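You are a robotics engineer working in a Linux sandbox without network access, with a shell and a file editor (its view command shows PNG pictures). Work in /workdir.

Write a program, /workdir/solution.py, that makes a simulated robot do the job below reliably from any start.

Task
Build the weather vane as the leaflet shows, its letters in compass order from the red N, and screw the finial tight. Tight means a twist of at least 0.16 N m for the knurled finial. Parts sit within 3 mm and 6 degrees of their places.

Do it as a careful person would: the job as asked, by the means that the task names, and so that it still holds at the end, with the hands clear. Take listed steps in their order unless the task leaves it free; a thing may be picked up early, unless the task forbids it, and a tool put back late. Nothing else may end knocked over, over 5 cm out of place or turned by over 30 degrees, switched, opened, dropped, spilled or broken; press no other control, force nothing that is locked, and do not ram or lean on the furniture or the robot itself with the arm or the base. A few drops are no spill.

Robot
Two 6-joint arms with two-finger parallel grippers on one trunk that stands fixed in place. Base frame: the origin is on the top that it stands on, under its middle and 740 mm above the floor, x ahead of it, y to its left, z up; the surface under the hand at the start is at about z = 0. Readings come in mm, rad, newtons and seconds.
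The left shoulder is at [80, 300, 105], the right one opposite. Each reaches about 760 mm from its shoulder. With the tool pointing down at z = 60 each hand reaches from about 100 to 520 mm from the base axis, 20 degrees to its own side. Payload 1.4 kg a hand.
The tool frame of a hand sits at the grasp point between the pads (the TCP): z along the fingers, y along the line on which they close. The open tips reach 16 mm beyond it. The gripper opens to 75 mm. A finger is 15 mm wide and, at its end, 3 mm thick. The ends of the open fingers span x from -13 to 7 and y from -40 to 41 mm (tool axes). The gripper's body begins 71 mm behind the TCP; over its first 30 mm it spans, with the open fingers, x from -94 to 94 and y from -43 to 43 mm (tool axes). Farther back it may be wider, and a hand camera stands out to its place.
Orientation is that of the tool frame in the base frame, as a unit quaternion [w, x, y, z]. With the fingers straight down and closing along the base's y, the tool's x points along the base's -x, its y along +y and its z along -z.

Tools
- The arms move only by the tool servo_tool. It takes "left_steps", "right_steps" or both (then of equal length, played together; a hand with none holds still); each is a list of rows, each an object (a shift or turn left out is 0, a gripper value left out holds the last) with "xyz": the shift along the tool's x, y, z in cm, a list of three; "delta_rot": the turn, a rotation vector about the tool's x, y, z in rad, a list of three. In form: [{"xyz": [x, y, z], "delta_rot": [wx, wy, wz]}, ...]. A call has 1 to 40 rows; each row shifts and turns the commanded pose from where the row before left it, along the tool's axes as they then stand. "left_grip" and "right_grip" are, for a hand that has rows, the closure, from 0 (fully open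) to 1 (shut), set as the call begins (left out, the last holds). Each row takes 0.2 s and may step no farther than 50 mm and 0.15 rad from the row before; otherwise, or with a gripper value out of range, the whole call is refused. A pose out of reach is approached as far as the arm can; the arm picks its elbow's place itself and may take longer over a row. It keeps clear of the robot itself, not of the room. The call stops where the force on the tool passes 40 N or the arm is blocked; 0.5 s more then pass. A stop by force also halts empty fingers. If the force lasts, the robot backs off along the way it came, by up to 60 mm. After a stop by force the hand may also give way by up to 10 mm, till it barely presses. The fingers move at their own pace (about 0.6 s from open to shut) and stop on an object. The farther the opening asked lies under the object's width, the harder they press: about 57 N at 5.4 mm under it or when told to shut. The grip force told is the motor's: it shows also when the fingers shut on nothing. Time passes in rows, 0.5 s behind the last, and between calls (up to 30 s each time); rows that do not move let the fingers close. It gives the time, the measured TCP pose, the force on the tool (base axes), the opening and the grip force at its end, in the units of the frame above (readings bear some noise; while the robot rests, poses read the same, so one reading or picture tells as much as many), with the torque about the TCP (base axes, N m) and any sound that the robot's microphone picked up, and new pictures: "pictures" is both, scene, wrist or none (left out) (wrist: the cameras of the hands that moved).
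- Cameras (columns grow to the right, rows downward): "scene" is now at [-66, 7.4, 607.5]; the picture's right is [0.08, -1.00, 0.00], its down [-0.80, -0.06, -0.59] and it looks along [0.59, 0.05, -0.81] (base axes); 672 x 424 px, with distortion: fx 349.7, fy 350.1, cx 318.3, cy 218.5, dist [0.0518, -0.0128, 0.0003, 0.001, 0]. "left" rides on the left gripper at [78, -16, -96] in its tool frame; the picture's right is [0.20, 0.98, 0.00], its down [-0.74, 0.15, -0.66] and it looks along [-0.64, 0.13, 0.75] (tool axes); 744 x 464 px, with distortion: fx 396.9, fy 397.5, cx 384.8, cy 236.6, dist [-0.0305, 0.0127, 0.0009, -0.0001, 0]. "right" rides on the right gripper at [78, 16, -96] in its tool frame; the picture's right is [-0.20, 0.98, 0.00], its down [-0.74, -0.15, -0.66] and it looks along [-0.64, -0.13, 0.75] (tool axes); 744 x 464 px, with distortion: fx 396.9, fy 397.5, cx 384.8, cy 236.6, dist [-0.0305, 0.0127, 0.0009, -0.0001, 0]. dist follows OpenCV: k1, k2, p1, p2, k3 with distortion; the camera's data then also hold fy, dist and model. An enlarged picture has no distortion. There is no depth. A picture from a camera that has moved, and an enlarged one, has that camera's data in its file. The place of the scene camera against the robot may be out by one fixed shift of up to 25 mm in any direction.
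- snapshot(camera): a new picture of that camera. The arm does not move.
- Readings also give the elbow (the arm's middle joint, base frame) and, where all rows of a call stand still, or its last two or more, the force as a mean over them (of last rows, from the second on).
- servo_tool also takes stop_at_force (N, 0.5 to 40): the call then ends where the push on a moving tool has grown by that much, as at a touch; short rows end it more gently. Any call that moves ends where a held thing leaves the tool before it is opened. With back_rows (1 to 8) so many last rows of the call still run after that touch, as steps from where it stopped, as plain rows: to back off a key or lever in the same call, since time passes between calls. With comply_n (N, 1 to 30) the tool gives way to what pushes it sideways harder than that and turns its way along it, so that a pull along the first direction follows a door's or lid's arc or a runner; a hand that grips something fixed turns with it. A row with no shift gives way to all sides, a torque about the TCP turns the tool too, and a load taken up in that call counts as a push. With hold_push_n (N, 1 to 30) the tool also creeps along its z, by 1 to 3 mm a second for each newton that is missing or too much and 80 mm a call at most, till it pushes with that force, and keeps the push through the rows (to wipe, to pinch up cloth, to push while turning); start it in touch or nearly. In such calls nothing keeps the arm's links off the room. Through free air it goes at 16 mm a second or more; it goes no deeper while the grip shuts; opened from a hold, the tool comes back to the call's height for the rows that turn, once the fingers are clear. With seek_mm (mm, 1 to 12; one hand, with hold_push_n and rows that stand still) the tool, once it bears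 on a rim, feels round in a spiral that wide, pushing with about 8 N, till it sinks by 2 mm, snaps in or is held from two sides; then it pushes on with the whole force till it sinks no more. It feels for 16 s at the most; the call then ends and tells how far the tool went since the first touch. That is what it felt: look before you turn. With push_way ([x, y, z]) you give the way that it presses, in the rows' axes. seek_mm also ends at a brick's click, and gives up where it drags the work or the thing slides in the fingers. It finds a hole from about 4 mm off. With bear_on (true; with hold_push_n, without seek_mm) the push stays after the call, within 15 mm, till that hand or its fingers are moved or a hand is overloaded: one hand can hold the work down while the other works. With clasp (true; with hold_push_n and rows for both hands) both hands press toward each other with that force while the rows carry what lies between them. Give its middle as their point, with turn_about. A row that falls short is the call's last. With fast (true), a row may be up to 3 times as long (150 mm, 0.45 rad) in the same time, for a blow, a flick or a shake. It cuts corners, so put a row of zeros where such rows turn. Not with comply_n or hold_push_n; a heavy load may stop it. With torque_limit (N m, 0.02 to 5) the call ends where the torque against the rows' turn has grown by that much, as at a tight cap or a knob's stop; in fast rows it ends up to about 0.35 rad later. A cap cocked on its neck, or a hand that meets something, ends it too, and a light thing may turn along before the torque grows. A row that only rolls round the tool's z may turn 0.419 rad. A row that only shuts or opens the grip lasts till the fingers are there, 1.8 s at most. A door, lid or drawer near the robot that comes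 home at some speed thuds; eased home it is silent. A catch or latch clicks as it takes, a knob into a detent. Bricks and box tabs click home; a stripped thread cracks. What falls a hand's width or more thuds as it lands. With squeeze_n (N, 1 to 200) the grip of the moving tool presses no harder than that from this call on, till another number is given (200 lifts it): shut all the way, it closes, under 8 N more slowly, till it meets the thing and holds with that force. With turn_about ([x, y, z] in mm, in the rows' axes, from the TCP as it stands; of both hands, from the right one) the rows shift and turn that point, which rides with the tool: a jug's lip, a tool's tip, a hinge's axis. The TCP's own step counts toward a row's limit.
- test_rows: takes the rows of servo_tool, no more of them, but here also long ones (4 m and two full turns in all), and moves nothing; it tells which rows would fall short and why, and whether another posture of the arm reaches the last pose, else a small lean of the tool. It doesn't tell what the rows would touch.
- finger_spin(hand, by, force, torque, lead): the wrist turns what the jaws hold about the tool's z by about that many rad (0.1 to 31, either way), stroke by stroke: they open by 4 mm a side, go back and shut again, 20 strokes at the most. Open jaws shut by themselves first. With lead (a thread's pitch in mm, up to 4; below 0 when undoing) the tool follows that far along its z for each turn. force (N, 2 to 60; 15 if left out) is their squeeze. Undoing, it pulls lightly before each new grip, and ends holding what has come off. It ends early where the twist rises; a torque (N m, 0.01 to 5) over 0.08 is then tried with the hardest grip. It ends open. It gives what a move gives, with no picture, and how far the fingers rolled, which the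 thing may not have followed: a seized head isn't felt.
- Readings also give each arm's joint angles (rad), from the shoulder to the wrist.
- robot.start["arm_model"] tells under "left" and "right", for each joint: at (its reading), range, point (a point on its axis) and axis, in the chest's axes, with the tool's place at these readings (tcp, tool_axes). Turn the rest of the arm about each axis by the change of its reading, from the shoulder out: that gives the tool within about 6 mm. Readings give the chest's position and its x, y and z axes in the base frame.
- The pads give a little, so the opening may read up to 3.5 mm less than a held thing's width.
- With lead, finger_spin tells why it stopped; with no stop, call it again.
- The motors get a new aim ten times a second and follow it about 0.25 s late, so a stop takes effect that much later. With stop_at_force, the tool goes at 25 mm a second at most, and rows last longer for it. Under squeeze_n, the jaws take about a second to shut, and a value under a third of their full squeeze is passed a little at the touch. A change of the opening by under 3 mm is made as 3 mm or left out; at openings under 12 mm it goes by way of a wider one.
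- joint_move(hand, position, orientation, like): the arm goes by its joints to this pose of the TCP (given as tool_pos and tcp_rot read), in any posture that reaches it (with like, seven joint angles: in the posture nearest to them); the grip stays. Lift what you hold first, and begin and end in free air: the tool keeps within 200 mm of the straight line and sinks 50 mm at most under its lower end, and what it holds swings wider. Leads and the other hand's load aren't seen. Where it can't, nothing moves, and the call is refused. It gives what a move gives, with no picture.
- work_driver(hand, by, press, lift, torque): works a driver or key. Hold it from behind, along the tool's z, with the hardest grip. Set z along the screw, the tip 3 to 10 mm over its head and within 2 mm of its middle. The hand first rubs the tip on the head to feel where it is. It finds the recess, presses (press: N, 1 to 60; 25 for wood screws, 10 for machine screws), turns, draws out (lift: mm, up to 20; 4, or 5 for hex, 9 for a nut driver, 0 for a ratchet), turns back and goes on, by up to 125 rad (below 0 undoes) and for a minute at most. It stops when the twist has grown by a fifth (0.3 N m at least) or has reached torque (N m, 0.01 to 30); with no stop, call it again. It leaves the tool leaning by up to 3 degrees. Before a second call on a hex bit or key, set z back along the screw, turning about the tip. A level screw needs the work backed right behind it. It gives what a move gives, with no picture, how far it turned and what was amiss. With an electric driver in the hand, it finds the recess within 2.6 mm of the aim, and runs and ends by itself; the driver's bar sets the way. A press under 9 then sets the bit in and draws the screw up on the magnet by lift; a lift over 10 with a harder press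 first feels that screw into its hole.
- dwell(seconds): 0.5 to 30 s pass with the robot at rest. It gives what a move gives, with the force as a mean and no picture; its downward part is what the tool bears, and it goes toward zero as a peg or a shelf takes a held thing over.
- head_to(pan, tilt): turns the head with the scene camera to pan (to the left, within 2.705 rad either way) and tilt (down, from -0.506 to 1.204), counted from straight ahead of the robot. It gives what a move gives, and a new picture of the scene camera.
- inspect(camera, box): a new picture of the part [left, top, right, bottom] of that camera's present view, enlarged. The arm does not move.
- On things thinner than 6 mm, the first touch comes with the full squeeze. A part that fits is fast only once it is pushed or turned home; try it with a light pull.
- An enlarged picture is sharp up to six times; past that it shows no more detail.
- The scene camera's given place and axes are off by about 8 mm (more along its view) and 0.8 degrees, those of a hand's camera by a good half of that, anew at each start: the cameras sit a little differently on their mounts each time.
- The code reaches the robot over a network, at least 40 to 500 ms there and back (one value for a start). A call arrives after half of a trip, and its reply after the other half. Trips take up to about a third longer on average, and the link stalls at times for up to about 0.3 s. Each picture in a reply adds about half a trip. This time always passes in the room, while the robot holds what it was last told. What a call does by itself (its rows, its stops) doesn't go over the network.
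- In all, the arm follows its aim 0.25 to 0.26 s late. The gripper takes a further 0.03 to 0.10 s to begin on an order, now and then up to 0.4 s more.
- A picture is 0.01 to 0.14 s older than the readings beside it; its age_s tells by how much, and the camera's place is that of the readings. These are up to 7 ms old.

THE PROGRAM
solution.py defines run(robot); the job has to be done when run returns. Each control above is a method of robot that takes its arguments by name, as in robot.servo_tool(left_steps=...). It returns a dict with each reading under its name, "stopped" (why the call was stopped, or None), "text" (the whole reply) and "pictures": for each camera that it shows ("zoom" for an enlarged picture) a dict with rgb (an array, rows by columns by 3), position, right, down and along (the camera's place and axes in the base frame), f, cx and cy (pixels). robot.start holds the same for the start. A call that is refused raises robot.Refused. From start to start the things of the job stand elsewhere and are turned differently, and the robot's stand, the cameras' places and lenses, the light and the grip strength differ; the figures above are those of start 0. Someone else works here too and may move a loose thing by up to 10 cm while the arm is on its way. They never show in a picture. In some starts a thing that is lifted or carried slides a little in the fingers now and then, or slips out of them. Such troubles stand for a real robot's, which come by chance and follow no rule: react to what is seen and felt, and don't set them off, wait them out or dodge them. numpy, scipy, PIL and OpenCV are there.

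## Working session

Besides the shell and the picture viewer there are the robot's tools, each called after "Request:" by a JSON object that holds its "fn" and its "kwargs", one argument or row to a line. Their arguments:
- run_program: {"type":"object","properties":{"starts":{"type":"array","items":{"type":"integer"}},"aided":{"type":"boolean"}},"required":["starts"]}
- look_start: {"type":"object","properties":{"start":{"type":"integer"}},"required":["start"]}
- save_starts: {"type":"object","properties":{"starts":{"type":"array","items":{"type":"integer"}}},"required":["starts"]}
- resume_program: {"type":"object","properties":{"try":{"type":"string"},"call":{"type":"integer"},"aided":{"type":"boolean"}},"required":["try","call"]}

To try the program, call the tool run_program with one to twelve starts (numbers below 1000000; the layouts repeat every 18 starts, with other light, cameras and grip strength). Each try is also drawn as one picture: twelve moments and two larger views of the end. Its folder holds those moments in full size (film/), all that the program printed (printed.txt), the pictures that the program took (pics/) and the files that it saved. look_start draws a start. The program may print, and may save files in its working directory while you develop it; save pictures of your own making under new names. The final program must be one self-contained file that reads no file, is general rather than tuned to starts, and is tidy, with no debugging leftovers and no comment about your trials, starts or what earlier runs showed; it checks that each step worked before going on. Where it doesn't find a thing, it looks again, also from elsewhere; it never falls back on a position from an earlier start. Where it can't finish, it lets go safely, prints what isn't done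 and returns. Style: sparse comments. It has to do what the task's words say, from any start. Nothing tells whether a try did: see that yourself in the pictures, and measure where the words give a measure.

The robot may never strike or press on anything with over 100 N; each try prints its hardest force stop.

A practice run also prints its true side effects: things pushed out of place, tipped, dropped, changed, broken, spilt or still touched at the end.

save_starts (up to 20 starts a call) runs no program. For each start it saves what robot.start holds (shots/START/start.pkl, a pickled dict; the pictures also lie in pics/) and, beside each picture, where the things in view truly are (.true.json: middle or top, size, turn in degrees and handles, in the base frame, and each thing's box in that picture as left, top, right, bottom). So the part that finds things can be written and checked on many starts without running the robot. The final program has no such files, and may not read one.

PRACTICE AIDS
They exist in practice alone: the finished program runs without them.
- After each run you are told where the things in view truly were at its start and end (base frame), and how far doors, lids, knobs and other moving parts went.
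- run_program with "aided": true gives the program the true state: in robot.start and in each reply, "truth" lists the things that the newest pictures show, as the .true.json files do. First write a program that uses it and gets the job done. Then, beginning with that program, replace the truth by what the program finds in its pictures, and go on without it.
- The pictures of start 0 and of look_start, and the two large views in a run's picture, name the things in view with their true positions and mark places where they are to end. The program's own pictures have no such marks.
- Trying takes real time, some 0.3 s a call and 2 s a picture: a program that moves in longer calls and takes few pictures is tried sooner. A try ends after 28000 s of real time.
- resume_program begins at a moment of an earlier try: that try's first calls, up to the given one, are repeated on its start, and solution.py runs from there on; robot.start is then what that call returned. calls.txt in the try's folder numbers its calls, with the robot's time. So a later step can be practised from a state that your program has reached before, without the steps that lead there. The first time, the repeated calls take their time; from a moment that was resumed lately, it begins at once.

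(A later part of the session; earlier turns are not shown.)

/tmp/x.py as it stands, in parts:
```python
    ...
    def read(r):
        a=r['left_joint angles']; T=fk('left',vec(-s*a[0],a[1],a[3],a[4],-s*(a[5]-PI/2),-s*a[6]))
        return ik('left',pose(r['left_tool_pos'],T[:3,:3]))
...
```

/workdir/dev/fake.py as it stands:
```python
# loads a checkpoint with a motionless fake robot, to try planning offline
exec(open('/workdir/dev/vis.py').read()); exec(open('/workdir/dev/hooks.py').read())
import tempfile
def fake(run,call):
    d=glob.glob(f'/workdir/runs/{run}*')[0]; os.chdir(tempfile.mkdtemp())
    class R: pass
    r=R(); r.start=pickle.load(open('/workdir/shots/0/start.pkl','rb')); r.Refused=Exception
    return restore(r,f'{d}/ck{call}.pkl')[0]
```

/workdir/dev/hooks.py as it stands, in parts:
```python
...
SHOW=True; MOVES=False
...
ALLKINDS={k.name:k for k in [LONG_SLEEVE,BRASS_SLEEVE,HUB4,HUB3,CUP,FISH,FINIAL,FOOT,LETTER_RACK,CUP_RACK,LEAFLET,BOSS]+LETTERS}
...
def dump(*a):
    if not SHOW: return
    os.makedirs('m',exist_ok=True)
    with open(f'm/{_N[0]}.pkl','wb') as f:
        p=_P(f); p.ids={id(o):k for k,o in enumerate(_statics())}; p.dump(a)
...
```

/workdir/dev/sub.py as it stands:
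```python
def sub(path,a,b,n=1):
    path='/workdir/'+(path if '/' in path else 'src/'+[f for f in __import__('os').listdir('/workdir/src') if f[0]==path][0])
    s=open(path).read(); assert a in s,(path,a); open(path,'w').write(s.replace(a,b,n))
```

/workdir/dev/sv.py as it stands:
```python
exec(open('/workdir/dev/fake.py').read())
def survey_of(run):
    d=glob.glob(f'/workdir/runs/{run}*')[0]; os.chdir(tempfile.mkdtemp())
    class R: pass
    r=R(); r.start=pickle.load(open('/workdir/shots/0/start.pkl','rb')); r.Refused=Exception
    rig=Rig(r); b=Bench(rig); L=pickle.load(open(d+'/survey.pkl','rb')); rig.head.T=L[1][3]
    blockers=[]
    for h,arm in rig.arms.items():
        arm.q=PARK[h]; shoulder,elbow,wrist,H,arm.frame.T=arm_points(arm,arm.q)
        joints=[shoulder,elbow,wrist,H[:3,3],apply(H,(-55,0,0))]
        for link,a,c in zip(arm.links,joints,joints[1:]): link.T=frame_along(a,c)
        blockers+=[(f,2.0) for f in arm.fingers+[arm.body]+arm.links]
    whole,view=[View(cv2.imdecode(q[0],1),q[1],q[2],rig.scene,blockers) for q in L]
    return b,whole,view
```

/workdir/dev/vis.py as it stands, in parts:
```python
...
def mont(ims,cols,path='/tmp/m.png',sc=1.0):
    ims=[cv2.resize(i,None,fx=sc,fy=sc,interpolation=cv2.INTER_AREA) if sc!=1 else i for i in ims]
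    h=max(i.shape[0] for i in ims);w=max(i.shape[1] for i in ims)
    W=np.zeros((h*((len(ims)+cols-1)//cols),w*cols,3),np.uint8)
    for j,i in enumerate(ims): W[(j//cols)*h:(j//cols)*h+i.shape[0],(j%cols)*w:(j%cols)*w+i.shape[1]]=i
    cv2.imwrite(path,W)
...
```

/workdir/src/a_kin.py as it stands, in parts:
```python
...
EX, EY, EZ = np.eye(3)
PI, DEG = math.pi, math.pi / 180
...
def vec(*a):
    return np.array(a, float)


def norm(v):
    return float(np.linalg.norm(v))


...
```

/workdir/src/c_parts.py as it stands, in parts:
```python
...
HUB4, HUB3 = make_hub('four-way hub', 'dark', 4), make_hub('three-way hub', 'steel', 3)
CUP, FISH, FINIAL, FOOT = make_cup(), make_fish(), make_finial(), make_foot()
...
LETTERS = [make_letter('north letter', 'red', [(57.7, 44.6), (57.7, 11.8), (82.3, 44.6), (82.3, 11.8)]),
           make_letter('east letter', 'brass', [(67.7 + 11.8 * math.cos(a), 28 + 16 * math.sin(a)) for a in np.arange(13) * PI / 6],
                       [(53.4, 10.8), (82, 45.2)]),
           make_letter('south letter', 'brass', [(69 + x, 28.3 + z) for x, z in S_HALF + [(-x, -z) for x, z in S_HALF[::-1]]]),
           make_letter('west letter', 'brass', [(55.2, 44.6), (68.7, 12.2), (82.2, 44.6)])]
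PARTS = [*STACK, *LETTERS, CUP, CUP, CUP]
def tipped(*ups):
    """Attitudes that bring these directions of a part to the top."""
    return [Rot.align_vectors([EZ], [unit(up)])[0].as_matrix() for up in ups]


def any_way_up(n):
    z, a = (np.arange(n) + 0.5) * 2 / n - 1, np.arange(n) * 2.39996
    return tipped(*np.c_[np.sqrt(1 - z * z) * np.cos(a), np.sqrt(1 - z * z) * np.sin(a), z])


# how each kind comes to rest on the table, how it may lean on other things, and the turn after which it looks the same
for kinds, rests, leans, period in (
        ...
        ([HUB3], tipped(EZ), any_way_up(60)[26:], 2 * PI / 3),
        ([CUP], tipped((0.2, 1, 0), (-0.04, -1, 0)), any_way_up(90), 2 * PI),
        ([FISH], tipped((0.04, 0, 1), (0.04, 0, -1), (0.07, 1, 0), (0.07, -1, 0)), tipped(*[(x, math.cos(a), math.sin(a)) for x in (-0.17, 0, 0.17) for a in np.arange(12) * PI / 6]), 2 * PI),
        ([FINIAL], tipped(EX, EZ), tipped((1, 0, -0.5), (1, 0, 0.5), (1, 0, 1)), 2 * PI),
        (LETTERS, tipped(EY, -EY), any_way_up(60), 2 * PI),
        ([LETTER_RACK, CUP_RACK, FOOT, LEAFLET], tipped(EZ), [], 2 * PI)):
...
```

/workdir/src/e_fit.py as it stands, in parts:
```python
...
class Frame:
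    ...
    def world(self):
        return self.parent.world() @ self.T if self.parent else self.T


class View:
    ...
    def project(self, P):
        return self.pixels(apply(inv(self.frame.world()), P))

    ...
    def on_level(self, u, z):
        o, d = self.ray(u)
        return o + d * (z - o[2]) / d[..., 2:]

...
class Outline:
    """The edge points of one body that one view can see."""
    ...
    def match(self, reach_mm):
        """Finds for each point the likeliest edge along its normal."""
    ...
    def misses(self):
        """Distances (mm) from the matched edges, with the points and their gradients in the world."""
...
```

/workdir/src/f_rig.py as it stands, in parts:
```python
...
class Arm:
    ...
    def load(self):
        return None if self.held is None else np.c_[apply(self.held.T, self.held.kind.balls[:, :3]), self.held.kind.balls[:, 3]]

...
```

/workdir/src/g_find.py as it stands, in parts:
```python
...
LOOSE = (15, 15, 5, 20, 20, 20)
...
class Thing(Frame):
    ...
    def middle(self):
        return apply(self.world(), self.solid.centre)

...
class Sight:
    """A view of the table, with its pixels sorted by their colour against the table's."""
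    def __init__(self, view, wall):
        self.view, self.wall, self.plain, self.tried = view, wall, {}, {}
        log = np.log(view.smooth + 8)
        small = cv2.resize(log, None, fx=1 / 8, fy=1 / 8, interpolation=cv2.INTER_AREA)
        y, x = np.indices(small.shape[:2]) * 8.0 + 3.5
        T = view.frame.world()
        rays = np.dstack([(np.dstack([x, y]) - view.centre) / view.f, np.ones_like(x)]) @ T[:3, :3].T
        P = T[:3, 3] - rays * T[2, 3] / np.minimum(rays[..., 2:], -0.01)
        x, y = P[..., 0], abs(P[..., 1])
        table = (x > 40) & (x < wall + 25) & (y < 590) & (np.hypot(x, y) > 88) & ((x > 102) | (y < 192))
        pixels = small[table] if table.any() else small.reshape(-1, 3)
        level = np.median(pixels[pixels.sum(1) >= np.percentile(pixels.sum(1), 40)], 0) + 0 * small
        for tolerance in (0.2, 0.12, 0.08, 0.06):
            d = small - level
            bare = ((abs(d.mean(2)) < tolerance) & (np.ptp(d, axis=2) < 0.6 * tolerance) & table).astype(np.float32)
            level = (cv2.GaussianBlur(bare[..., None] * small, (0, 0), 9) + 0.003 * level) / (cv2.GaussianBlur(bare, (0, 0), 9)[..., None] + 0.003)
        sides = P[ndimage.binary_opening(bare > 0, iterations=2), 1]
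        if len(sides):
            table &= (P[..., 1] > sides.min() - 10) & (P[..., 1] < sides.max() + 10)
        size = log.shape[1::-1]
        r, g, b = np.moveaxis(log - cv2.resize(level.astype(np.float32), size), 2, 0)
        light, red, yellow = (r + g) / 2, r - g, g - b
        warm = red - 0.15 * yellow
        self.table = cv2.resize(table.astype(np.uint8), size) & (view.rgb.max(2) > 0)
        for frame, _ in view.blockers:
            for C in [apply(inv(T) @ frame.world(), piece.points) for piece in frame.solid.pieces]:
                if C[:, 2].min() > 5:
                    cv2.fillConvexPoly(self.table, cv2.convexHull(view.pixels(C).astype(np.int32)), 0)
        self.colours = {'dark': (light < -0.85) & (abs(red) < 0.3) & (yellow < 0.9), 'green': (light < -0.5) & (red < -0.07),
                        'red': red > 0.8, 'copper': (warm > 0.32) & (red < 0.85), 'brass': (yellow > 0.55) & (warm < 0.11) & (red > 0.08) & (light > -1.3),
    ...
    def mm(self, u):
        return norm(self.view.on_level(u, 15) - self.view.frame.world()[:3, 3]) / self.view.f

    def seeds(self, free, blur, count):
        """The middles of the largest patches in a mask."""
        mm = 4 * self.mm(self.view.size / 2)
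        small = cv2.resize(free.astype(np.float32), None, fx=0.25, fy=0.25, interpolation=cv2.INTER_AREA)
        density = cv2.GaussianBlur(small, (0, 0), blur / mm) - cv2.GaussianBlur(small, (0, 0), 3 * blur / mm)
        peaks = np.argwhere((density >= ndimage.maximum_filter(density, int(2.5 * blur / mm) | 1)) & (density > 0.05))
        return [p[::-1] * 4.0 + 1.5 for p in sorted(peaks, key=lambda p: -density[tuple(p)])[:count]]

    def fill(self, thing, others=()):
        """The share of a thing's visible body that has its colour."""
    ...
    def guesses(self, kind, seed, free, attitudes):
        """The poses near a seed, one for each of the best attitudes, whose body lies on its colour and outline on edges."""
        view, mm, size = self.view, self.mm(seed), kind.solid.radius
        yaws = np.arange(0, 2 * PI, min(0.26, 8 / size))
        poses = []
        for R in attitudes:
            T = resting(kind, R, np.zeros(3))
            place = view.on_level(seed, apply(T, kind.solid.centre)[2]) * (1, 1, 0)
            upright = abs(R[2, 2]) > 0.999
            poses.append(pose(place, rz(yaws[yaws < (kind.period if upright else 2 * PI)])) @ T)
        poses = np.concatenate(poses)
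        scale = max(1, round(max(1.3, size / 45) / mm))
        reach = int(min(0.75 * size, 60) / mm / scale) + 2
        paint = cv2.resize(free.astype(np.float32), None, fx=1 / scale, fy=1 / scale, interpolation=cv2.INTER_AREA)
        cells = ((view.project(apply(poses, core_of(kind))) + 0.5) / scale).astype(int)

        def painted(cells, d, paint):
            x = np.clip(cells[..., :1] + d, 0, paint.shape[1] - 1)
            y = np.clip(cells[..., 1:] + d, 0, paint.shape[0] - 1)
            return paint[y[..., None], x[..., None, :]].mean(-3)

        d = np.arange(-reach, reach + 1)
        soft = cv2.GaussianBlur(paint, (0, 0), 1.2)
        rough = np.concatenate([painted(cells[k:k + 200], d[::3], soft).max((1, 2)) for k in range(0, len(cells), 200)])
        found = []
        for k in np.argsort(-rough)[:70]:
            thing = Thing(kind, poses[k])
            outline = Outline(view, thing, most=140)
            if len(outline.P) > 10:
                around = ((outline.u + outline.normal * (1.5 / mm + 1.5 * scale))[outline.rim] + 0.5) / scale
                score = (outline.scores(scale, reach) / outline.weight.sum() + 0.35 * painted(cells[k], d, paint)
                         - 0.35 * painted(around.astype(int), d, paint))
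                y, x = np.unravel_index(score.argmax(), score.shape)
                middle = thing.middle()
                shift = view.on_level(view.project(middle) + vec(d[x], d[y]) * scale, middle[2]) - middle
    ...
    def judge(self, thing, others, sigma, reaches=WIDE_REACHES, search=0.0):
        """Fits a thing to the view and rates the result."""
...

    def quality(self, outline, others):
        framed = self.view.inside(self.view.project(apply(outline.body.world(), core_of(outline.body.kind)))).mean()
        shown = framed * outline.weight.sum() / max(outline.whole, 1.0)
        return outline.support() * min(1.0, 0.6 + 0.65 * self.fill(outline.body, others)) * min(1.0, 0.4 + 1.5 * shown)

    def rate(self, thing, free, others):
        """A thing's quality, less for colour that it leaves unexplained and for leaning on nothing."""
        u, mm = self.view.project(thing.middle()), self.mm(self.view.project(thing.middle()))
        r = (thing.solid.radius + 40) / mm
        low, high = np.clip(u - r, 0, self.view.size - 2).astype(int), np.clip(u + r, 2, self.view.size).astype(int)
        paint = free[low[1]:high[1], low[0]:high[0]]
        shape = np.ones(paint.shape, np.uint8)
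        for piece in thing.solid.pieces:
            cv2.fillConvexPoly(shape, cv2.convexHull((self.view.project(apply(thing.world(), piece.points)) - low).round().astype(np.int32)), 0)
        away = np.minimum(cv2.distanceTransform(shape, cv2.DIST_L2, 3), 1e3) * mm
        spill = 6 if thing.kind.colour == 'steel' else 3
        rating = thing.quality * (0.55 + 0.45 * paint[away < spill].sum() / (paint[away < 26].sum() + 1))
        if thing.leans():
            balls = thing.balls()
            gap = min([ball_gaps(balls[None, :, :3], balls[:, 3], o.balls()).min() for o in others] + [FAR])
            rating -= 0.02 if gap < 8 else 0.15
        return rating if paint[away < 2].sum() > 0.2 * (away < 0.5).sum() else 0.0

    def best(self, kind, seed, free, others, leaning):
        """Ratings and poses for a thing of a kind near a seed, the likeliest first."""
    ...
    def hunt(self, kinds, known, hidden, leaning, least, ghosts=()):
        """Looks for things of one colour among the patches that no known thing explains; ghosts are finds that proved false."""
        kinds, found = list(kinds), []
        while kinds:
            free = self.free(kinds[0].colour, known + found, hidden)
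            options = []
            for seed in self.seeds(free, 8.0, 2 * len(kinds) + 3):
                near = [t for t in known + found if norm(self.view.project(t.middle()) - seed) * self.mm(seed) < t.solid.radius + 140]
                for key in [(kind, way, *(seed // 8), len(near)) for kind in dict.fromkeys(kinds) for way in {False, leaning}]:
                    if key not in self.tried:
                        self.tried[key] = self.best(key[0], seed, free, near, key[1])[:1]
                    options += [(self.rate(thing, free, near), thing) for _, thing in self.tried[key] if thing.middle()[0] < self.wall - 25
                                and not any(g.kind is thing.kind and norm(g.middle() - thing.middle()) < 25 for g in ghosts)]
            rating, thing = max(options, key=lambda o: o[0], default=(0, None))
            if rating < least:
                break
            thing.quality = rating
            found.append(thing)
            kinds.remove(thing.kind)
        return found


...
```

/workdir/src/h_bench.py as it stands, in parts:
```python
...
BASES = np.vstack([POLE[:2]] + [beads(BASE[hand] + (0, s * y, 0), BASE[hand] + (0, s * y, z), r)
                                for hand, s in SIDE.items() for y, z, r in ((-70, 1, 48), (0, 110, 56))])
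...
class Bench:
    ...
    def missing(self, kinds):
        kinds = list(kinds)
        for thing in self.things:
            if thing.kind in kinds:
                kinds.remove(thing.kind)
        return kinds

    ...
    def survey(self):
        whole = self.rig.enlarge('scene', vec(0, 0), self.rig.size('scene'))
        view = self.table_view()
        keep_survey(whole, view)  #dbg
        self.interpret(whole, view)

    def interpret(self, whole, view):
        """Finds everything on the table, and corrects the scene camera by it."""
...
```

```bash
cd /workdir && mkdir -p sv2 && cat > dev/sv_all.py <<'EOF'
# usage: sv_all.py TAG k n : interprets every n-th survey, and rates the best extra (false) find of each family
exec(open('/workdir/dev/sv.py').read()); SHOW=False
tag,k,n=sys.argv[1],int(sys.argv[2]),int(sys.argv[3])
runs=sorted(os.path.basename(os.path.dirname(f)) for f in glob.glob('/workdir/runs/03[3479]*/survey.pkl')+glob.glob('/workdir/runs/038*/survey.pkl')+glob.glob('/workdir/runs/04*/survey.pkl'))
if len(sys.argv)>4: runs=[r for r in runs if r.split('start')[1] in sys.argv[4:]]
for run in runs[k::n]:
    b,whole,view=survey_of(run); t0=time.time(); b.interpret(whole,view); t1=time.time()-t0
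    extra=[]
    for kind in (CUP,HUB3,FISH,LETTERS[1],HUB4):
        f=b.sight.hunt([kind],b.things,BASES,True,0.01) if not b.missing(PARTS).count(kind) else []
        extra.append((kind.name[:5],round(f[0].quality,2),f[0].middle().round().tolist()) if f and f[0].quality>0.3 else None)
    pickle.dump((b.wall,b.rig.scene.T,[(t.kind.name,t.T,t.quality) for t in b.things]),open(f'/workdir/sv2/{tag}_{run}.pkl','wb'))
    low=[(t.kind.name[:5],round(float(t.quality),2),t.middle().round().tolist()) for t in b.things if t.quality<0.58 and t.kind in PARTS and t.kind not in LETTERS]
    print(run,f'{t1:.0f}s','MISSING',[m.name for m in b.missing(PARTS)],'LOW',low,'EXTRA',[e for e in extra if e],flush=True)
EOF
(python3 dev/sv_all.py old 0 2 > /tmp/a0.txt 2>&1 & python3 dev/sv_all.py old 1 2 > /tmp/a1.txt 2>&1; wait); cat /tmp/a0.txt /tmp/a1.txt | sed 's/np.float64//g' | sort
```

```text
033_start47 16s MISSING [] LOW [] EXTRA [('wind ', (0.53), [672.0, 150.0, 41.0]), ('three', (0.47), [357.0, -296.0, 27.0])]
033_start48 27s MISSING [] LOW [] EXTRA [('wind ', (0.42), [263.0, -7.0, 42.0]), ('three', (0.44), [361.0, -124.0, 27.0])]
033_start49 18s MISSING [] LOW [] EXTRA []
033_start50 24s MISSING [] LOW [] EXTRA [('wind ', (0.44), [492.0, -139.0, 43.0]), ('three', (0.49), [486.0, -166.0, 26.0]), ('fish ', (0.3), [476.0, 549.0, 39.0]), ('four-', (0.39), [249.0, 527.0, 26.0])]
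033_start51 41s MISSING [] LOW [] EXTRA [('wind ', (0.49), [322.0, -111.0, 33.0]), ('three', (0.37), [204.0, -273.0, 27.0])]
033_start52 24s MISSING [] LOW [] EXTRA [('wind ', (0.41), [268.0, -166.0, 32.0]), ('three', (0.36), [178.0, 355.0, 33.0]), ('fish ', (0.33), [187.0, -521.0, 18.0]), ('four-', (0.36), [631.0, -472.0, 30.0])]
034_start36 35s MISSING [] LOW [] EXTRA [('wind ', (0.55), [679.0, -552.0, 33.0]), ('three', (0.49), [550.0, 205.0, 27.0]), ('fish ', (0.37), [206.0, -562.0, 24.0]), ('four-', (0.43), [358.0, -554.0, 26.0])]
034_start43 19s MISSING [] LOW [('wind ', 0.49, [404.0, -424.0, 12.0])] EXTRA [('wind ', (0.47), [212.0, -425.0, 37.0]), ('three', (0.51), [378.0, -403.0, 27.0]), ('four-', (0.36), [249.0, 563.0, 28.0])]
034_start55 16s MISSING [] LOW [] EXTRA [('wind ', (0.46), [366.0, 146.0, 9.0]), ('three', (0.41), [369.0, 128.0, 27.0])]
034_start65 15s MISSING [] LOW [] EXTRA [('wind ', (0.5), [549.0, -176.0, 28.0]), ('three', (0.48), [555.0, -174.0, 24.0])]
034_start69 31s MISSING [] LOW [('three', 0.56, [615.0, -283.0, 11.0])] EXTRA [('wind ', (0.53), [321.0, -112.0, 33.0]), ('three', (0.43), [320.0, -115.0, 28.0])]
034_start70 23s MISSING [] LOW [] EXTRA [('wind ', (0.45), [204.0, -461.0, 41.0]), ('three', (0.38), [304.0, -473.0, 31.0]), ('fish ', (0.33), [200.0, -519.0, 22.0]), ('four-', (0.41), [216.0, -461.0, 30.0])]
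037_start38 25s MISSING [] LOW [] EXTRA [('wind ', (0.58), [471.0, -279.0, 38.0]), ('three', (0.52), [466.0, -284.0, 40.0])]
037_start40 22s MISSING [] LOW [] EXTRA [('wind ', (0.46), [232.0, -429.0, 39.0]), ('three', (0.51), [554.0, -298.0, 22.0]), ('four-', (0.44), [370.0, 565.0, 29.0])]
037_start41 27s MISSING [] LOW [] EXTRA [('wind ', (0.52), [420.0, -289.0, 42.0]), ('three', (0.42), [158.0, -190.0, 14.0])]
037_start57 17s MISSING ['finial'] LOW [] EXTRA [('wind ', (0.41), [60.0, 71.0, 41.0]), ('three', (0.49), [347.0, 159.0, 27.0])]
037_start60 27s MISSING ['long sleeve'] LOW [] EXTRA [('wind ', (0.54), [487.0, 335.0, 18.0]), ('three', (0.34), [471.0, 320.0, 31.0]), ('four-', (0.42), [322.0, 524.0, 28.0])]
037_start63 29s MISSING [] LOW [] EXTRA [('wind ', (0.52), [497.0, -353.0, 31.0]), ('three', (0.41), [496.0, -359.0, 27.0])]
038_start56 26s MISSING [] LOW [] EXTRA [('wind ', (0.66), [360.0, -207.0, 30.0]), ('three', (0.4), [348.0, -225.0, 43.0])]
038_start58 16s MISSING [] LOW [] EXTRA [('wind ', (0.47), [549.0, -298.0, 27.0]), ('three', (0.55), [552.0, -290.0, 26.0]), ('four-', (0.39), [332.0, 566.0, 28.0])]
038_start62 21s MISSING [] LOW [] EXTRA [('wind ', (0.51), [705.0, 152.0, 34.0]), ('three', (0.34), [206.0, 201.0, 28.0]), ('four-', (0.42), [254.0, -556.0, 28.0])]
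038_start64 24s MISSING [] LOW [] EXTRA [('wind ', (0.47), [358.0, -447.0, 33.0]), ('three', (0.42), [374.0, 575.0, 21.0]), ('four-', (0.45), [461.0, 568.0, 28.0])]
038_start67 24s MISSING [] LOW [] EXTRA [('wind ', (0.46), [188.0, -233.0, 20.0]), ('three', (0.45), [119.0, 24.0, 33.0])]
038_start83 20s MISSING [] LOW [] EXTRA [('wind ', (0.67), [615.0, 155.0, 39.0]), ('three', (0.52), [546.0, -183.0, 28.0])]
039_start53 38s MISSING ['finial'] LOW [('four-', 0.52, [503.0, 27.0, 11.0]), ('three', 0.49, [608.0, -326.0, 11.0])] EXTRA [('wind ', (0.53), [615.0, 69.0, 41.0]), ('three', (0.48), [659.0, 71.0, 29.0]), ('four-', (0.37), [593.0, -273.0, 25.0])]
039_start54 32s MISSING [] LOW [] EXTRA [('wind ', (0.55), [648.0, 207.0, 38.0]), ('three', (0.5), [545.0, 204.0, 24.0]), ('four-', (0.34), [480.0, -558.0, 28.0])]
039_start59 19s MISSING [] LOW [('wind ', 0.55, [463.0, -126.0, 9.0]), ('wind ', 0.52, [397.0, 197.0, 25.0])] EXTRA [('wind ', (0.46), [71.0, 116.0, 42.0]), ('three', (0.48), [82.0, 114.0, 30.0])]
039_start61 19s MISSING [] LOW [('wind ', 0.49, [404.0, -424.0, 11.0])] EXTRA [('wind ', (0.55), [613.0, 57.0, 40.0]), ('three', (0.51), [653.0, 68.0, 27.0])]
039_start66 19s MISSING [] LOW [] EXTRA [('wind ', (0.63), [620.0, 209.0, 40.0]), ('three', (0.38), [662.0, 212.0, 26.0])]
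039_start85 22s MISSING [] LOW [] EXTRA [('wind ', (0.44), [179.0, -246.0, 43.0]), ('three', (0.47), [119.0, 23.0, 32.0])]
```

```bash
cd /workdir && grep -n "step" src/c_parts.py src/b_solid.py | head -20; sed -n '/^def make_leaflet/,/^def make_base/p' src/c_parts.py; sed -n '/^class Fit/,$p' src/e_fit.py
```

```text
src/c_parts.py:34:    def __init__(self, name, colour, pieces, balls, marks=(), step=1.2):
src/c_parts.py:36:        self.solid = Solid(pieces, marks, step, TONES[colour])
src/b_solid.py:63:    def __init__(self, pieces, marks=(), step=1.2, tone=DARK):
src/b_solid.py:76:        count = np.maximum(1, np.round(length / step)).astype(int)
def make_leaflet():
    lean = pose(R=ry(30 * DEG))
    balls = [beads(apply(lean, (6, -205, z)), apply(lean, (6, 205, z)), 10) for z in np.arange(6, 297, 14)]
    balls += [beads(apply(lean, (8, y, z)), (150, y, z * 0.866), 12) for y in (-198, 198) for z in np.arange(12, 290, 18)]
    border = apply(lean, [(0, -202, 10), (0, 202, 10), (0, 202, 262), (0, -202, 262)])
    return Kind('leaflet', 'paper', [box(apply(lean, (1, 0, 149.5)), vec(2, 419, 297), lean[:3, :3])], balls, [(border, -lean[:3, 0])], 4)


def make_base_plate():
class Fit:
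    """Moves the free frames till the edges of the bodies lie on the edges in the views."""

    def __init__(self, views, bodies, search=0.0, reaches=(2.5, 1.8, 1.2, 0.8, 0.6), most=500, pairs=None, others=(), loose=None):
        self.before = {frame: frame.T for frame in loose or {}}
        for frame in self.before:
            frame.expect(frame.T, loose[frame])
        self.pairs = pairs or [(v, b) for v in views for b in bodies]
        frames = [f for v, b in self.pairs for f in v.frame.chain() + b.chain() if f.sigma is not None]
        self.frames = list(dict.fromkeys(frames))
        for k, reach in enumerate(reaches):
            self.outlines = [Outline(v, b, list(bodies) + list(others), most) for v, b in self.pairs]
            if k == 0 and search:
                self.find_shifts(search)
            for o in self.outlines:
                o.match(reach)
            if k == 0 and search:
                self.step(None)
            for _ in range(3):
                self.step(reach)
        for frame in self.before:
            frame.expect(frame.T, None)

    def undo(self):
        for frame, T in self.before.items():
            frame.T = T

    def find_shifts(self, search):
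        """Bodies that can only move together against a camera are looked for together."""
        groups = {}
        for o in self.outlines:
            if len(o.P) > 5:
                apart = set(o.view.frame.chain()) ^ set(o.body.chain())
                loose = frozenset(f for f in apart if f.sigma is not None and f.sigma[:3].max() > 1.5)
                if loose:
                    groups.setdefault((o.view, loose), []).append(o)
        for group in groups.values():
            mm = float(np.median(np.concatenate([o.mm for o in group])))
            scale = int(np.clip(round(max(0.55, search / 25) / mm), 1, 6))
            reach = max(2, int(search / mm / scale))
            d = np.arange(-reach, reach + 1)
            total = sum(o.scores(scale, reach) + CONTRAST * o.contrasts(scale, reach) for o in group)
            total *= 1 - 0.12 * (d ** 2 + d[:, None] ** 2) / reach ** 2
            y, x = np.unravel_index(total.argmax(), total.shape)
            for o in group:
                o.shift = vec(d[x], d[y]) * scale

    def step(self, reach):
        n = 6 * len(self.frames)
        H, b = np.zeros((n, n)), np.zeros(n)
        worlds = [f.world() for f in self.frames]
        for o in self.outlines:
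            if not len(o.P):
                continue
            r, X, g = o.misses()
            w = o.weight * o.found / 12.0 / (0.1 ** 2 + (0.35 * o.mm) ** 2)
            if reach:
                w = w / (1 + (r / (0.25 * reach + 0.4 * o.mm)) ** 2) ** 2
            J = np.zeros((len(r), n))
            for k, (f, W) in enumerate(zip(self.frames, worlds)):
                sign = (f in o.body.chain()) - (f in o.view.frame.chain())
                if sign:
                    J[:, 6 * k:6 * k + 3] = sign * g @ W[:3, :3]
                    J[:, 6 * k + 3:6 * k + 6] = sign * np.cross(X - W[:3, 3], g) @ W[:3, :3]
            H += J.T @ (J * w[:, None])
            b += J.T @ (w * r)
        for k, f in enumerate(self.frames):
            A = np.kron(np.eye(2), f.T[:3, :3]) / f.sigma[:, None]
            H[6 * k:6 * k + 6, 6 * k:6 * k + 6] += A.T @ A
            b[6 * k:6 * k + 6] += A.T @ (offset(f.mean, f.T) / f.sigma)
        if n:
            d = -np.linalg.solve(H, b)
            for k, f in enumerate(self.frames):
                f.T = f.T @ pose(d[6 * k:6 * k + 3], rot(d[6 * k + 3:6 * k + 6]))

    def chosen(self, bodies, view):
        return [o for o in self.outlines if (not bodies or o.body in bodies) and view in (None, o.view)]

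    def support(self, *bodies, view=None):
        """The share of the outlines, of some bodies or of all, that lies on edges."""
        return sum(o.support() * o.weight.sum() for o in self.chosen(bodies, view)) / max(self.seen(*bodies, view=view), 1e-9)

    def contrast(self, *bodies, view=None):
        return sum(o.contrasts(2, 0).item() for o in self.chosen(bodies, view)) / max(self.seen(*bodies, view=view), 1e-9)

    def crosswise(self, *bodies):
        """Length (mm) of outline that runs across the main direction of the rest."""
        return np.linalg.eigvalsh(sum(o.normal.T @ (o.normal * o.weight[:, None]) for o in self.chosen(bodies, None)))[0]

    def seen(self, *bodies, view=None):
        """Length (mm) of outline in sight."""
        return sum(o.weight.sum() for o in self.chosen(bodies, view))
```

```bash
cd /workdir && cat > /tmp/e.py <<'EOF'
exec(open('/workdir/dev/sub.py').read())
sub('g', "self.view, self.wall, self.plain, self.tried = view, wall, {}, {}", "self.view, self.plain, self.tried, self.edges = view, {}, {}, {}")
sub('g', """for _, thing in self.tried[key] if thing.middle()[0] < self.wall - 25
                                and not any(""", """for _, thing in self.tried[key]
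                                if not any(""")
sub('g', """        sides = P[ndimage.binary_opening(bare > 0, iterations=2), 1]
        if len(sides):
            table &= (P[..., 1] > sides.min() - 10) & (P[..., 1] < sides.max() + 10)
""", """        sides = P[ndimage.binary_opening(bare > 0, iterations=2), 1]
        self.corners = vec(0, -560), vec(wall - 25, 560)
        if len(sides):
            table &= (P[..., 1] > sides.min() - 10) & (P[..., 1] < sides.max() + 10)
            self.corners[0][1], self.corners[1][1] = sides.min() + 15, sides.max() - 15
""")
sub('g', '''    def quality(self, outline, others):
        framed''', '''    def edges_of(self, thing):
        key = thing.kind, thing.world().tobytes()
        if key not in self.edges:
            self.edges[key] = Outline(self.view, thing, most=2000).u
        return self.edges[key]

    def quality(self, outline, others):
        """How well a thing is borne out by edges that no other thing accounts for, and by its colour."""
        known = cKDTree(np.vstack([np.zeros((1, 2))] + [self.edges_of(other) for other in others]))
        outline.weight = outline.weight * np.where(known.query(outline.u)[0] * outline.mm > 2, 1, 0.01)
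        framed''')
sub('g', """        return rating if paint[away < 2].sum() > 0.2 * (away < 0.5).sum() else 0.0""",
"""        on_table = (thing.middle()[:2] == np.clip(thing.middle()[:2], *self.corners)).all()
        return rating if on_table and paint[away < 2].sum() > 0.2 * (away < 0.5).sum() else 0.0""")
EOF
python3 /tmp/e.py; (python3 dev/sv_all.py new 0 2 59 56 83 66 38 36 53 61 47 69 58 43 > /tmp/a0.txt 2>&1 & python3 dev/sv_all.py new 1 2 59 56 83 66 38 36 53 61 47 69 58 43 > /tmp/a1.txt 2>&1; wait); cat /tmp/a0.txt /tmp/a1.txt | sed 's/np.float64//g' | sort
```

```text
033_start47 17s MISSING [] LOW [] EXTRA [('wind ', (0.53), [672.0, 150.0, 41.0])]
034_start36 37s MISSING [] LOW [] EXTRA [('wind ', (0.55), [679.0, -552.0, 33.0]), ('three', (0.42), [554.0, 72.0, 29.0]), ('fish ', (0.37), [206.0, -562.0, 24.0]), ('four-', (0.43), [358.0, -554.0, 26.0])]
034_start43 19s MISSING [] LOW [('wind ', 0.5, [404.0, -424.0, 12.0])] EXTRA [('wind ', (0.47), [366.0, -390.0, 49.0]), ('three', (0.44), [216.0, -428.0, 26.0]), ('four-', (0.36), [249.0, 563.0, 28.0])]
034_start69 31s MISSING [] LOW [('three', 0.56, [615.0, -283.0, 11.0])] EXTRA [('wind ', (0.32), [177.0, -293.0, 30.0]), ('three', (0.37), [311.0, -127.0, 27.0])]
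037_start38 24s MISSING [] LOW [] EXTRA [('wind ', (0.49), [462.0, -278.0, 48.0]), ('three', (0.33), [199.0, -337.0, 33.0])]
038_start56 25s MISSING [] LOW [] EXTRA [('wind ', (0.5), [521.0, -148.0, 35.0]), ('three', (0.33), [466.0, -281.0, 36.0])]
038_start58 16s MISSING [] LOW [] EXTRA [('wind ', (0.46), [554.0, -287.0, 36.0]), ('three', (0.42), [554.0, -300.0, 21.0]), ('four-', (0.39), [332.0, 566.0, 28.0])]
038_start83 21s MISSING [] LOW [] EXTRA [('wind ', (0.69), [615.0, 155.0, 39.0]), ('three', (0.44), [554.0, -174.0, 25.0])]
039_start53 39s MISSING ['finial'] LOW [('four-', 0.52, [503.0, 27.0, 11.0]), ('three', 0.5, [608.0, -326.0, 11.0])] EXTRA [('wind ', (0.53), [615.0, 69.0, 41.0]), ('three', (0.48), [659.0, 71.0, 29.0])]
039_start59 20s MISSING ['wind cup'] LOW [('wind ', 0.55, [463.0, -126.0, 9.0])] EXTRA [('three', (0.38), [406.0, -303.0, 26.0])]
039_start61 20s MISSING [] LOW [('wind ', 0.51, [404.0, -424.0, 11.0])] EXTRA [('wind ', (0.55), [613.0, 57.0, 40.0]), ('three', (0.45), [213.0, -433.0, 27.0])]
039_start66 21s MISSING [] LOW [] EXTRA [('wind ', (0.63), [620.0, 209.0, 40.0]), ('three', (0.38), [662.0, 212.0, 26.0])]
```

```bash
cd /workdir && cat > dev/sv_fp.py <<'EOF'
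exec(open('/workdir/dev/sv.py').read()); SHOW=False
def loaded(run,tag='new'):
    b,whole,view=survey_of(run)
    b.wall,b.rig.scene.T,L=pickle.load(open(f'/workdir/sv2/{tag}_{run}.pkl','rb'))
    b.things=[Thing(ALLKINDS[n],T) for n,T,q in L]; b.foot=b.things[0]; b.sight=Sight(view,b.wall); return b
def crop(b,t,label=''):
    view=b.sight.view; u=view.project(t.middle()); o=Outline(view,t,b.things,160); o.match(1.0)
    im=cv2.copyMakeBorder(view.rgb[:,:,::-1],100,100,100,100,cv2.BORDER_CONSTANT); x,y=u.astype(int)+20
    im=cv2.resize(im[max(y,0):y+160,max(x,0):x+160],None,fx=2.4,fy=2.4,interpolation=cv2.INTER_CUBIC)
    rr=o.misses()[0]; good=(o.found>0)&(abs(rr)<0.3+0.9*o.mm)
    for uu,g in zip(o.u,good): cv2.circle(im,tuple(np.int32((uu+100-(x,y)+0.5)*2.4)),1,(0,200,0) if g else (255,0,255),-1)
    cv2.putText(im,label,(3,15),0,0.5,(0,0,255),1); return im
EOF
cat > /tmp/t.py <<'EOF'
exec(open('/workdir/dev/sv_fp.py').read())
ims=[]
for run in ['033_start47','034_start36','034_start43','037_start38','038_start56','038_start58','038_start83','039_start66']:
    b=loaded(run); t=b.sight.hunt([CUP],b.things,BASES,True,0.01)[0]
    print(run,t.quality,t.middle(),t.T[2,:3],b.sight.corners,b.sight.fill(t,b.things))
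    ims.append(crop(b,t,f'{run} {t.quality:.2f}'))
for run,kind,P in [('034_start43',CUP,(404,-424,12)),('039_start53',HUB4,(503,27,11)),('039_start53',HUB3,(608,-326,11)),('039_start59',CUP,(463,-126,9))]:
    b=loaded(run); t=min(b.things,key=lambda t:norm(t.middle()-P)); ims.append(crop(b,t,'true'))
mont(ims,4)
EOF
python3 /tmp/t.py
```

```text
033_start47 0.5345424278056372 [672.36 149.51  41.5 ] [-0.89 -0.34 -0.31] (array([   0.  , -574.99]), array([751.  , 574.99])) 1.0
034_start36 0.5291828074522863 [ 690.05 -556.72   29.9 ] [ 0.42 -0.72 -0.55] (array([   0.  , -574.45]), array([755.  , 574.94])) 1.0
034_start43 0.46514233427001817 [ 366.28 -389.53   48.54] [ 0.64 -0.73  0.25] (array([   0.  , -574.97]), array([755.  , 574.47])) 0.7297297297297297
037_start38 0.4850772571209824 [ 462.3  -277.55   47.93] [ 0.66 -0.74  0.13] (array([   0.  , -574.99]), array([703.  , 574.96])) 0.7837837837837838
038_start56 0.5019473504805716 [ 520.71 -147.7    35.5 ] [-0.68 -0.59  0.44] (array([   0.  , -574.97]), array([703.  , 574.84])) 0.6486486486486487
038_start58 0.4615448172106643 [ 554.25 -287.11   36.44] [ 0.64 -0.75  0.14] (array([   0.  , -574.94]), array([755.  , 574.41])) 1.0
038_start83 0.6876062981192865 [615.32 155.34  38.57] [-0.8  -0.35  0.49] (array([   0.  , -574.56]), array([755.  , 574.86])) 1.0
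039_start66 0.6274019953464932 [620.01 209.14  40.49] [0.86 0.37 0.35] (array([   0.  , -554.18]), array([759., 575.])) 0.7352941176470589
```

View /tmp/m.png

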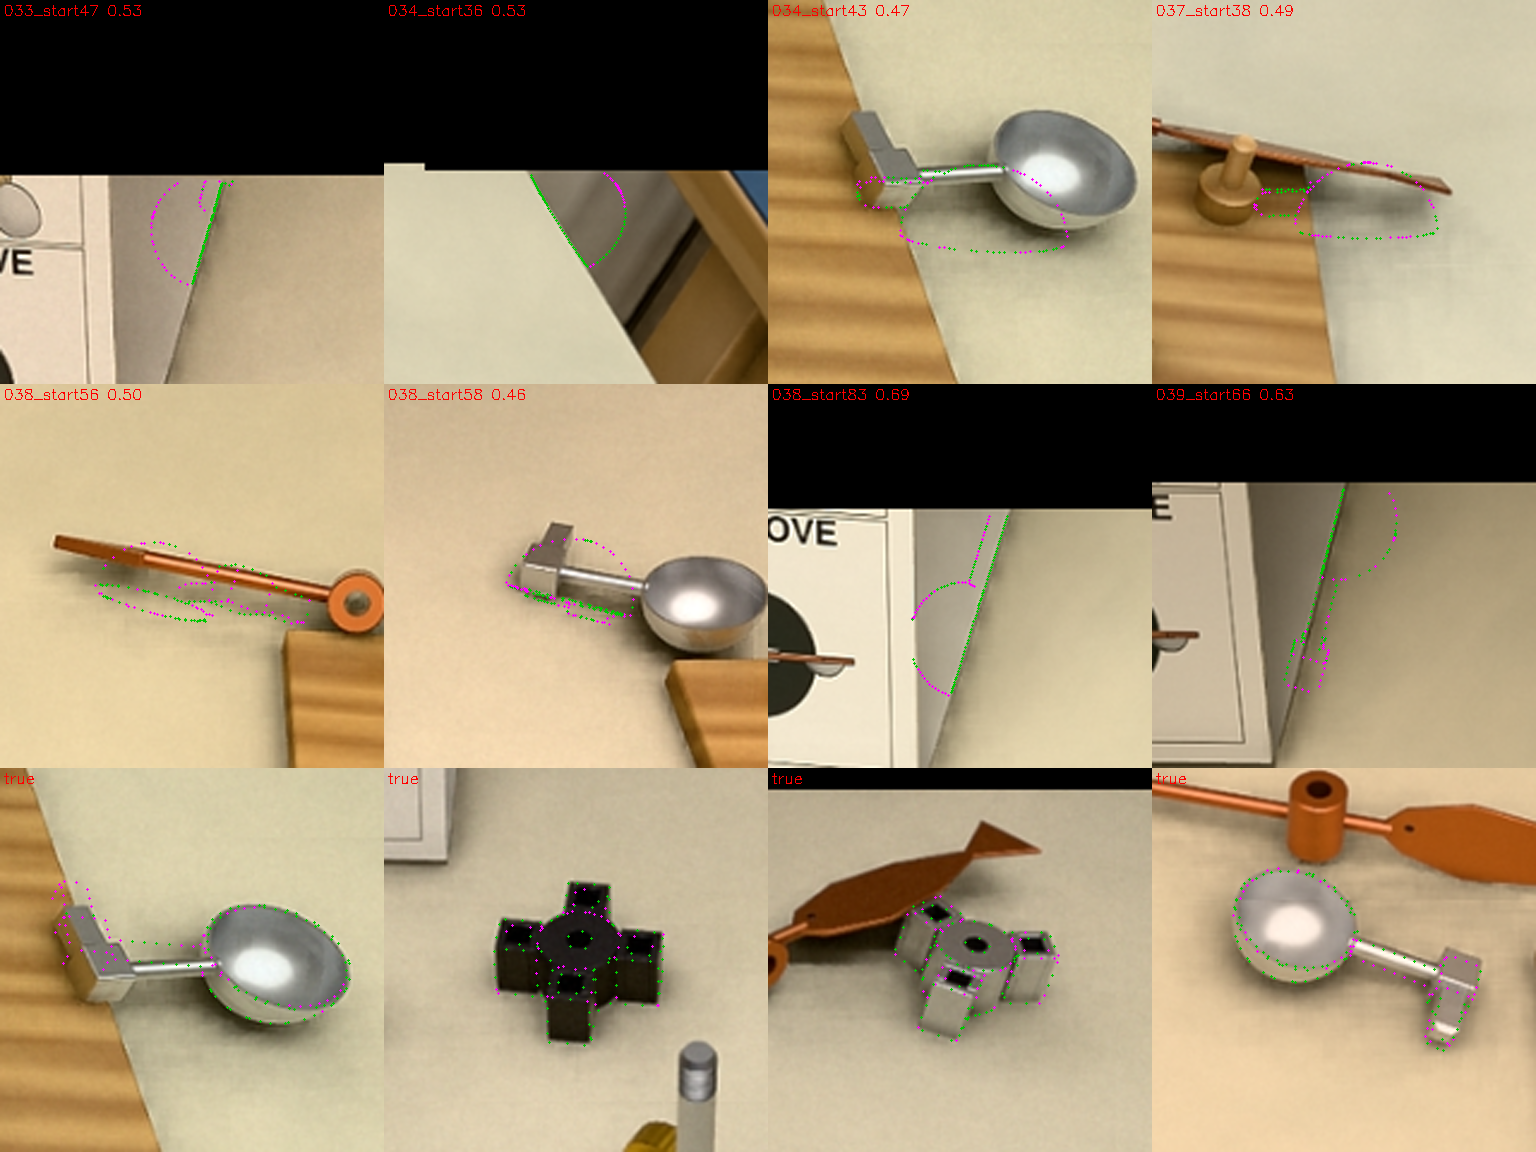

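```bash
cd /workdir && cat > /tmp/e.py <<'EOF'
exec(open('/workdir/dev/sub.py').read())
sub('c', "any_way_up(90), 2 * PI),", "rolled((-0.35, -0.1, 0.15, 0.4), 20), 2 * PI),")
sub('c', "tipped(*[(x, math.cos(a), math.sin(a)) for x in (-0.17, 0, 0.17) for a in np.arange(12) * PI / 6]), 2 * PI),", "rolled((-0.17, 0, 0.17), 12), 2 * PI),")
sub('c', "tipped(EY, -EY), any_way_up(60), 2 * PI),", "tipped(EY, -EY), rolled((-0.35, 0, 0.35), 18), 2 * PI),")
sub('c', """# how each kind comes to rest""", '''def rolled(slopes, n):
    """Attitudes of a long part with its x at some slopes, rolled any way about that."""
    return tipped(*[(x, math.cos(a), math.sin(a)) for x in slopes for a in np.arange(n) * 2 * PI / n])


# how each kind comes to rest''')
sub('g', "sides.min() + 15, sides.max() - 15", "sides.min() + 40, sides.max() - 40")
sub('g', """            rating -= 0.02 if gap < 8 else 0.15
""", """            steep = max(0.0, abs(thing.T[2, 0]) - 0.35) * (thing.kind in (CUP, FISH, *LETTERS))
            rating -= (0.02 if gap < 8 else 0.15) + 0.6 * steep
""")
sub('g', """        for k in np.argsort(-rough)[:70]:
""", """        ends = np.cumsum([0] + counts)
        for k in {*np.argsort(-rough)[:60], *(a + rough[a:b].argmax() for a, b in zip(ends, ends[1:]))}:
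""")
sub('g', """        poses = np.concatenate(poses)
""", """        poses, counts = np.concatenate(poses), [len(turned) for turned in poses]
""")
EOF
python3 /tmp/e.py; cat > /tmp/t.py <<'EOF'
exec(open('/workdir/dev/sv_fp.py').read())
ims=[]
for run,P in [('039_start59',(424,-305,11)),('034_start43',(404,-424,12)),('039_start61',(404,-424,12)),('039_start66',(492,-191,23)),('039_start53',(256,-232,12))]:
    b=loaded(run); s=b.sight; known=[t for t in b.things if norm(t.middle()-P)>25]
    free=s.free('steel',known,BASES)
    for u in s.seeds(free,8.0,8):
        if norm(s.view.on_level(u,10)-P)<50:
            near=[t for t in known if norm(s.view.project(t.middle())-u)*s.mm(u)<t.solid.radius+140]
            t0=time.time(); G=s.guesses(CUP,u,free,CUP.leans); t1=time.time()
            R=[s.rate(s.judge(Thing(CUP,T),near,LOOSE),free,near) for T in G[:40]]
            F=s.best(CUP,u,free,near,True); r,t=F[0]
            print(run,len(G),f'{t1-t0:.1f}s',np.round(R,2).tolist(),'->',round(r,2),t.middle(),t.T[2,:3]); ims.append(crop(b,t,f'{run} {r:.2f}'))
mont(ims,4)
EOF
python3 /tmp/t.py
```

```text
039_start59 103 0.5s [0.72, 0.32, 0.31, 0.32, 0.33, 0.37, 0.36, 0.2, 0.23, 0.39, 0.28, 0.13, 0.27, 0.06, 0.33, 0.32, 0.16, 0.28, 0.22, 0.35, 0.33, 0.22, 0.35, 0.29, 0.23, 0.25, 0.18, 0.08, 0.32, 0.04, 0.16, 0.22, 0.27, 0.29, 0.36, 0.28, 0.18, 0.72, 0.2, 0.34] -> 0.73 [ 425.1  -307.37   10.91] [0.06 0.88 0.48]
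039_start59 103 0.3s [0.36, 0.31, 0.38, 0.16, 0.21, 0.13, 0.23, 0.35, 0.29, -0.01, 0.16, 0.22, 0.56, 0.3, 0.45, 0.31, 0.08, 0.35, 0.16, 0.37, 0.25, 0.31, 0.35, 0.31, 0.11, 0.32, 0.27, 0.35, 0.32, 0.3, 0.22, 0.19, 0.23, 0.22, 0.29, 0.1, 0.21, 0.37, 0.29, 0.24] -> 0.72 [ 425.06 -307.29   10.98] [0.05 0.87 0.49]
034_start43 114 1.7s [0.56, 0.69, 0.57, 0.68, 0.41, 0.14, 0.45, 0.31, 0.08, 0.45, 0.39, 0.31, 0.34, 0.47, 0.35, 0.1, 0.11, 0.18, 0.31, 0.2, 0.23, 0.09, 0.53, 0.11, 0.13, 0.3, 0.35, 0.38, 0.11, 0.06, 0.13, 0.42, 0.26, 0.26, 0.14, 0.09, 0.34, 0.37, 0.16, 0.28] -> 0.69 [ 400.02 -423.72   12.47] [-0.02  1.   -0.02]
034_start43 114 0.6s [0.56, 0.69, 0.69, 0.44, 0.48, 0.42, 0.48, 0.44, 0.67, 0.34, 0.35, 0.4, 0.11, 0.48, 0.26, 0.68, 0.34, 0.34, 0.19, 0.38, 0.13, 0.31, 0.29, 0.18, 0.27, 0.38, 0.29, 0.34, 0.14, 0.35, 0.29, 0.25, 0.37, 0.35, 0.37, 0.16, 0.35, 0.22, 0.17, 0.35] -> 0.69 [ 400.02 -423.72   12.47] [-0.02  1.   -0.02]
039_start61 115 0.6s [0.69, 0.67, 0.69, 0.51, 0.42, 0.47, 0.52, 0.4, 0.14, 0.34, 0.33, 0.12, 0.45, 0.68, 0.41, 0.27, 0.52, 0.06, 0.14, 0.41, 0.17, 0.22, 0.3, 0.35, 0.17, 0.07, 0.36, 0.35, 0.36, 0.34, 0.22, 0.39, 0.24, 0.26, 0.17, 0.33, 0.26, 0.31, 0.11, 0.05] -> 0.69 [ 399.57 -423.32   12.62] [-0.03  1.   -0.02]
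039_start61 117 0.4s [0.69, 0.67, 0.69, 0.51, 0.46, 0.4, 0.51, 0.33, 0.22, 0.52, 0.41, 0.33, 0.22, 0.69, 0.34, 0.68, 0.3, 0.34, 0.28, 0.35, 0.17, 0.35, 0.34, 0.36, 0.22, 0.27, 0.51, 0.26, 0.14, 0.15, 0.24, 0.41, 0.33, 0.15, 0.37, 0.39, 0.25, 0.23, 0.26, 0.41] -> 0.69 [ 399.57 -423.32   12.62] [-0.03  1.   -0.02]
039_start66 108 0.5s [0.67, 0.6, 0.49, 0.58, 0.66, 0.51, 0.49, 0.67, 0.59, 0.67, 0.51, 0.64, 0.53, 0.64, 0.58, 0.59, 0.53, 0.54, 0.59, 0.48, 0.5, 0.59, 0.58, 0.45, 0.63, 0.51, 0.65, 0.43, 0.45, 0.65, 0.45, 0.43, 0.5, 0.6, 0.39, 0.52, 0.65, 0.59, 0.46, 0.44] -> 0.68 [ 494.17 -192.76   21.54] [0.07 0.98 0.17]
039_start66 107 0.3s [0.6, 0.49, 0.58, 0.67, 0.68, 0.47, 0.48, 0.52, 0.66, 0.64, 0.64, 0.42, 0.44, 0.51, 0.53, 0.53, 0.58, 0.51, 0.63, 0.48, 0.48, 0.58, 0.6, 0.54, 0.54, 0.36, 0.52, 0.52, 0.56, 0.41, 0.5, 0.58, 0.46, 0.4, 0.48, 0.39, 0.63, 0.47, 0.42, 0.47] -> 0.68 [ 494.19 -192.75   21.54] [0.07 0.98 0.17]
039_start53 106 0.6s [0.66, 0.46, 0.66, 0.46, 0.43, 0.52, 0.4, 0.66, 0.66, 0.5, 0.5, 0.48, 0.4, 0.42, 0.41, 0.5, 0.44, 0.4, 0.52, 0.68, 0.4, 0.38, 0.66, 0.32, 0.39, 0.34, 0.42, 0.41, 0.46, 0.4, 0.46, 0.44, 0.44, 0.25, 0.37, 0.26, 0.47, 0.46, 0.4, 0.65] -> 0.68 [ 256.69 -231.68   13.08] [ 0.03  1.   -0.05]
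039_start53 110 0.4s [0.43, 0.46, 0.41, 0.51, 0.66, 0.51, 0.46, 0.5, 0.45, 0.53, 0.51, 0.56, 0.5, 0.27, 0.4, 0.46, 0.4, 0.29, 0.39, 0.4, 0.51, 0.34, 0.66, 0.47, 0.45, 0.54, 0.39, 0.66, 0.4, 0.67, 0.32, 0.35, 0.47, 0.44, 0.38, 0.43, 0.43, 0.44, 0.36, 0.4] -> 0.69 [ 257.59 -232.31   11.65] [ 0.02  1.   -0.04]
```

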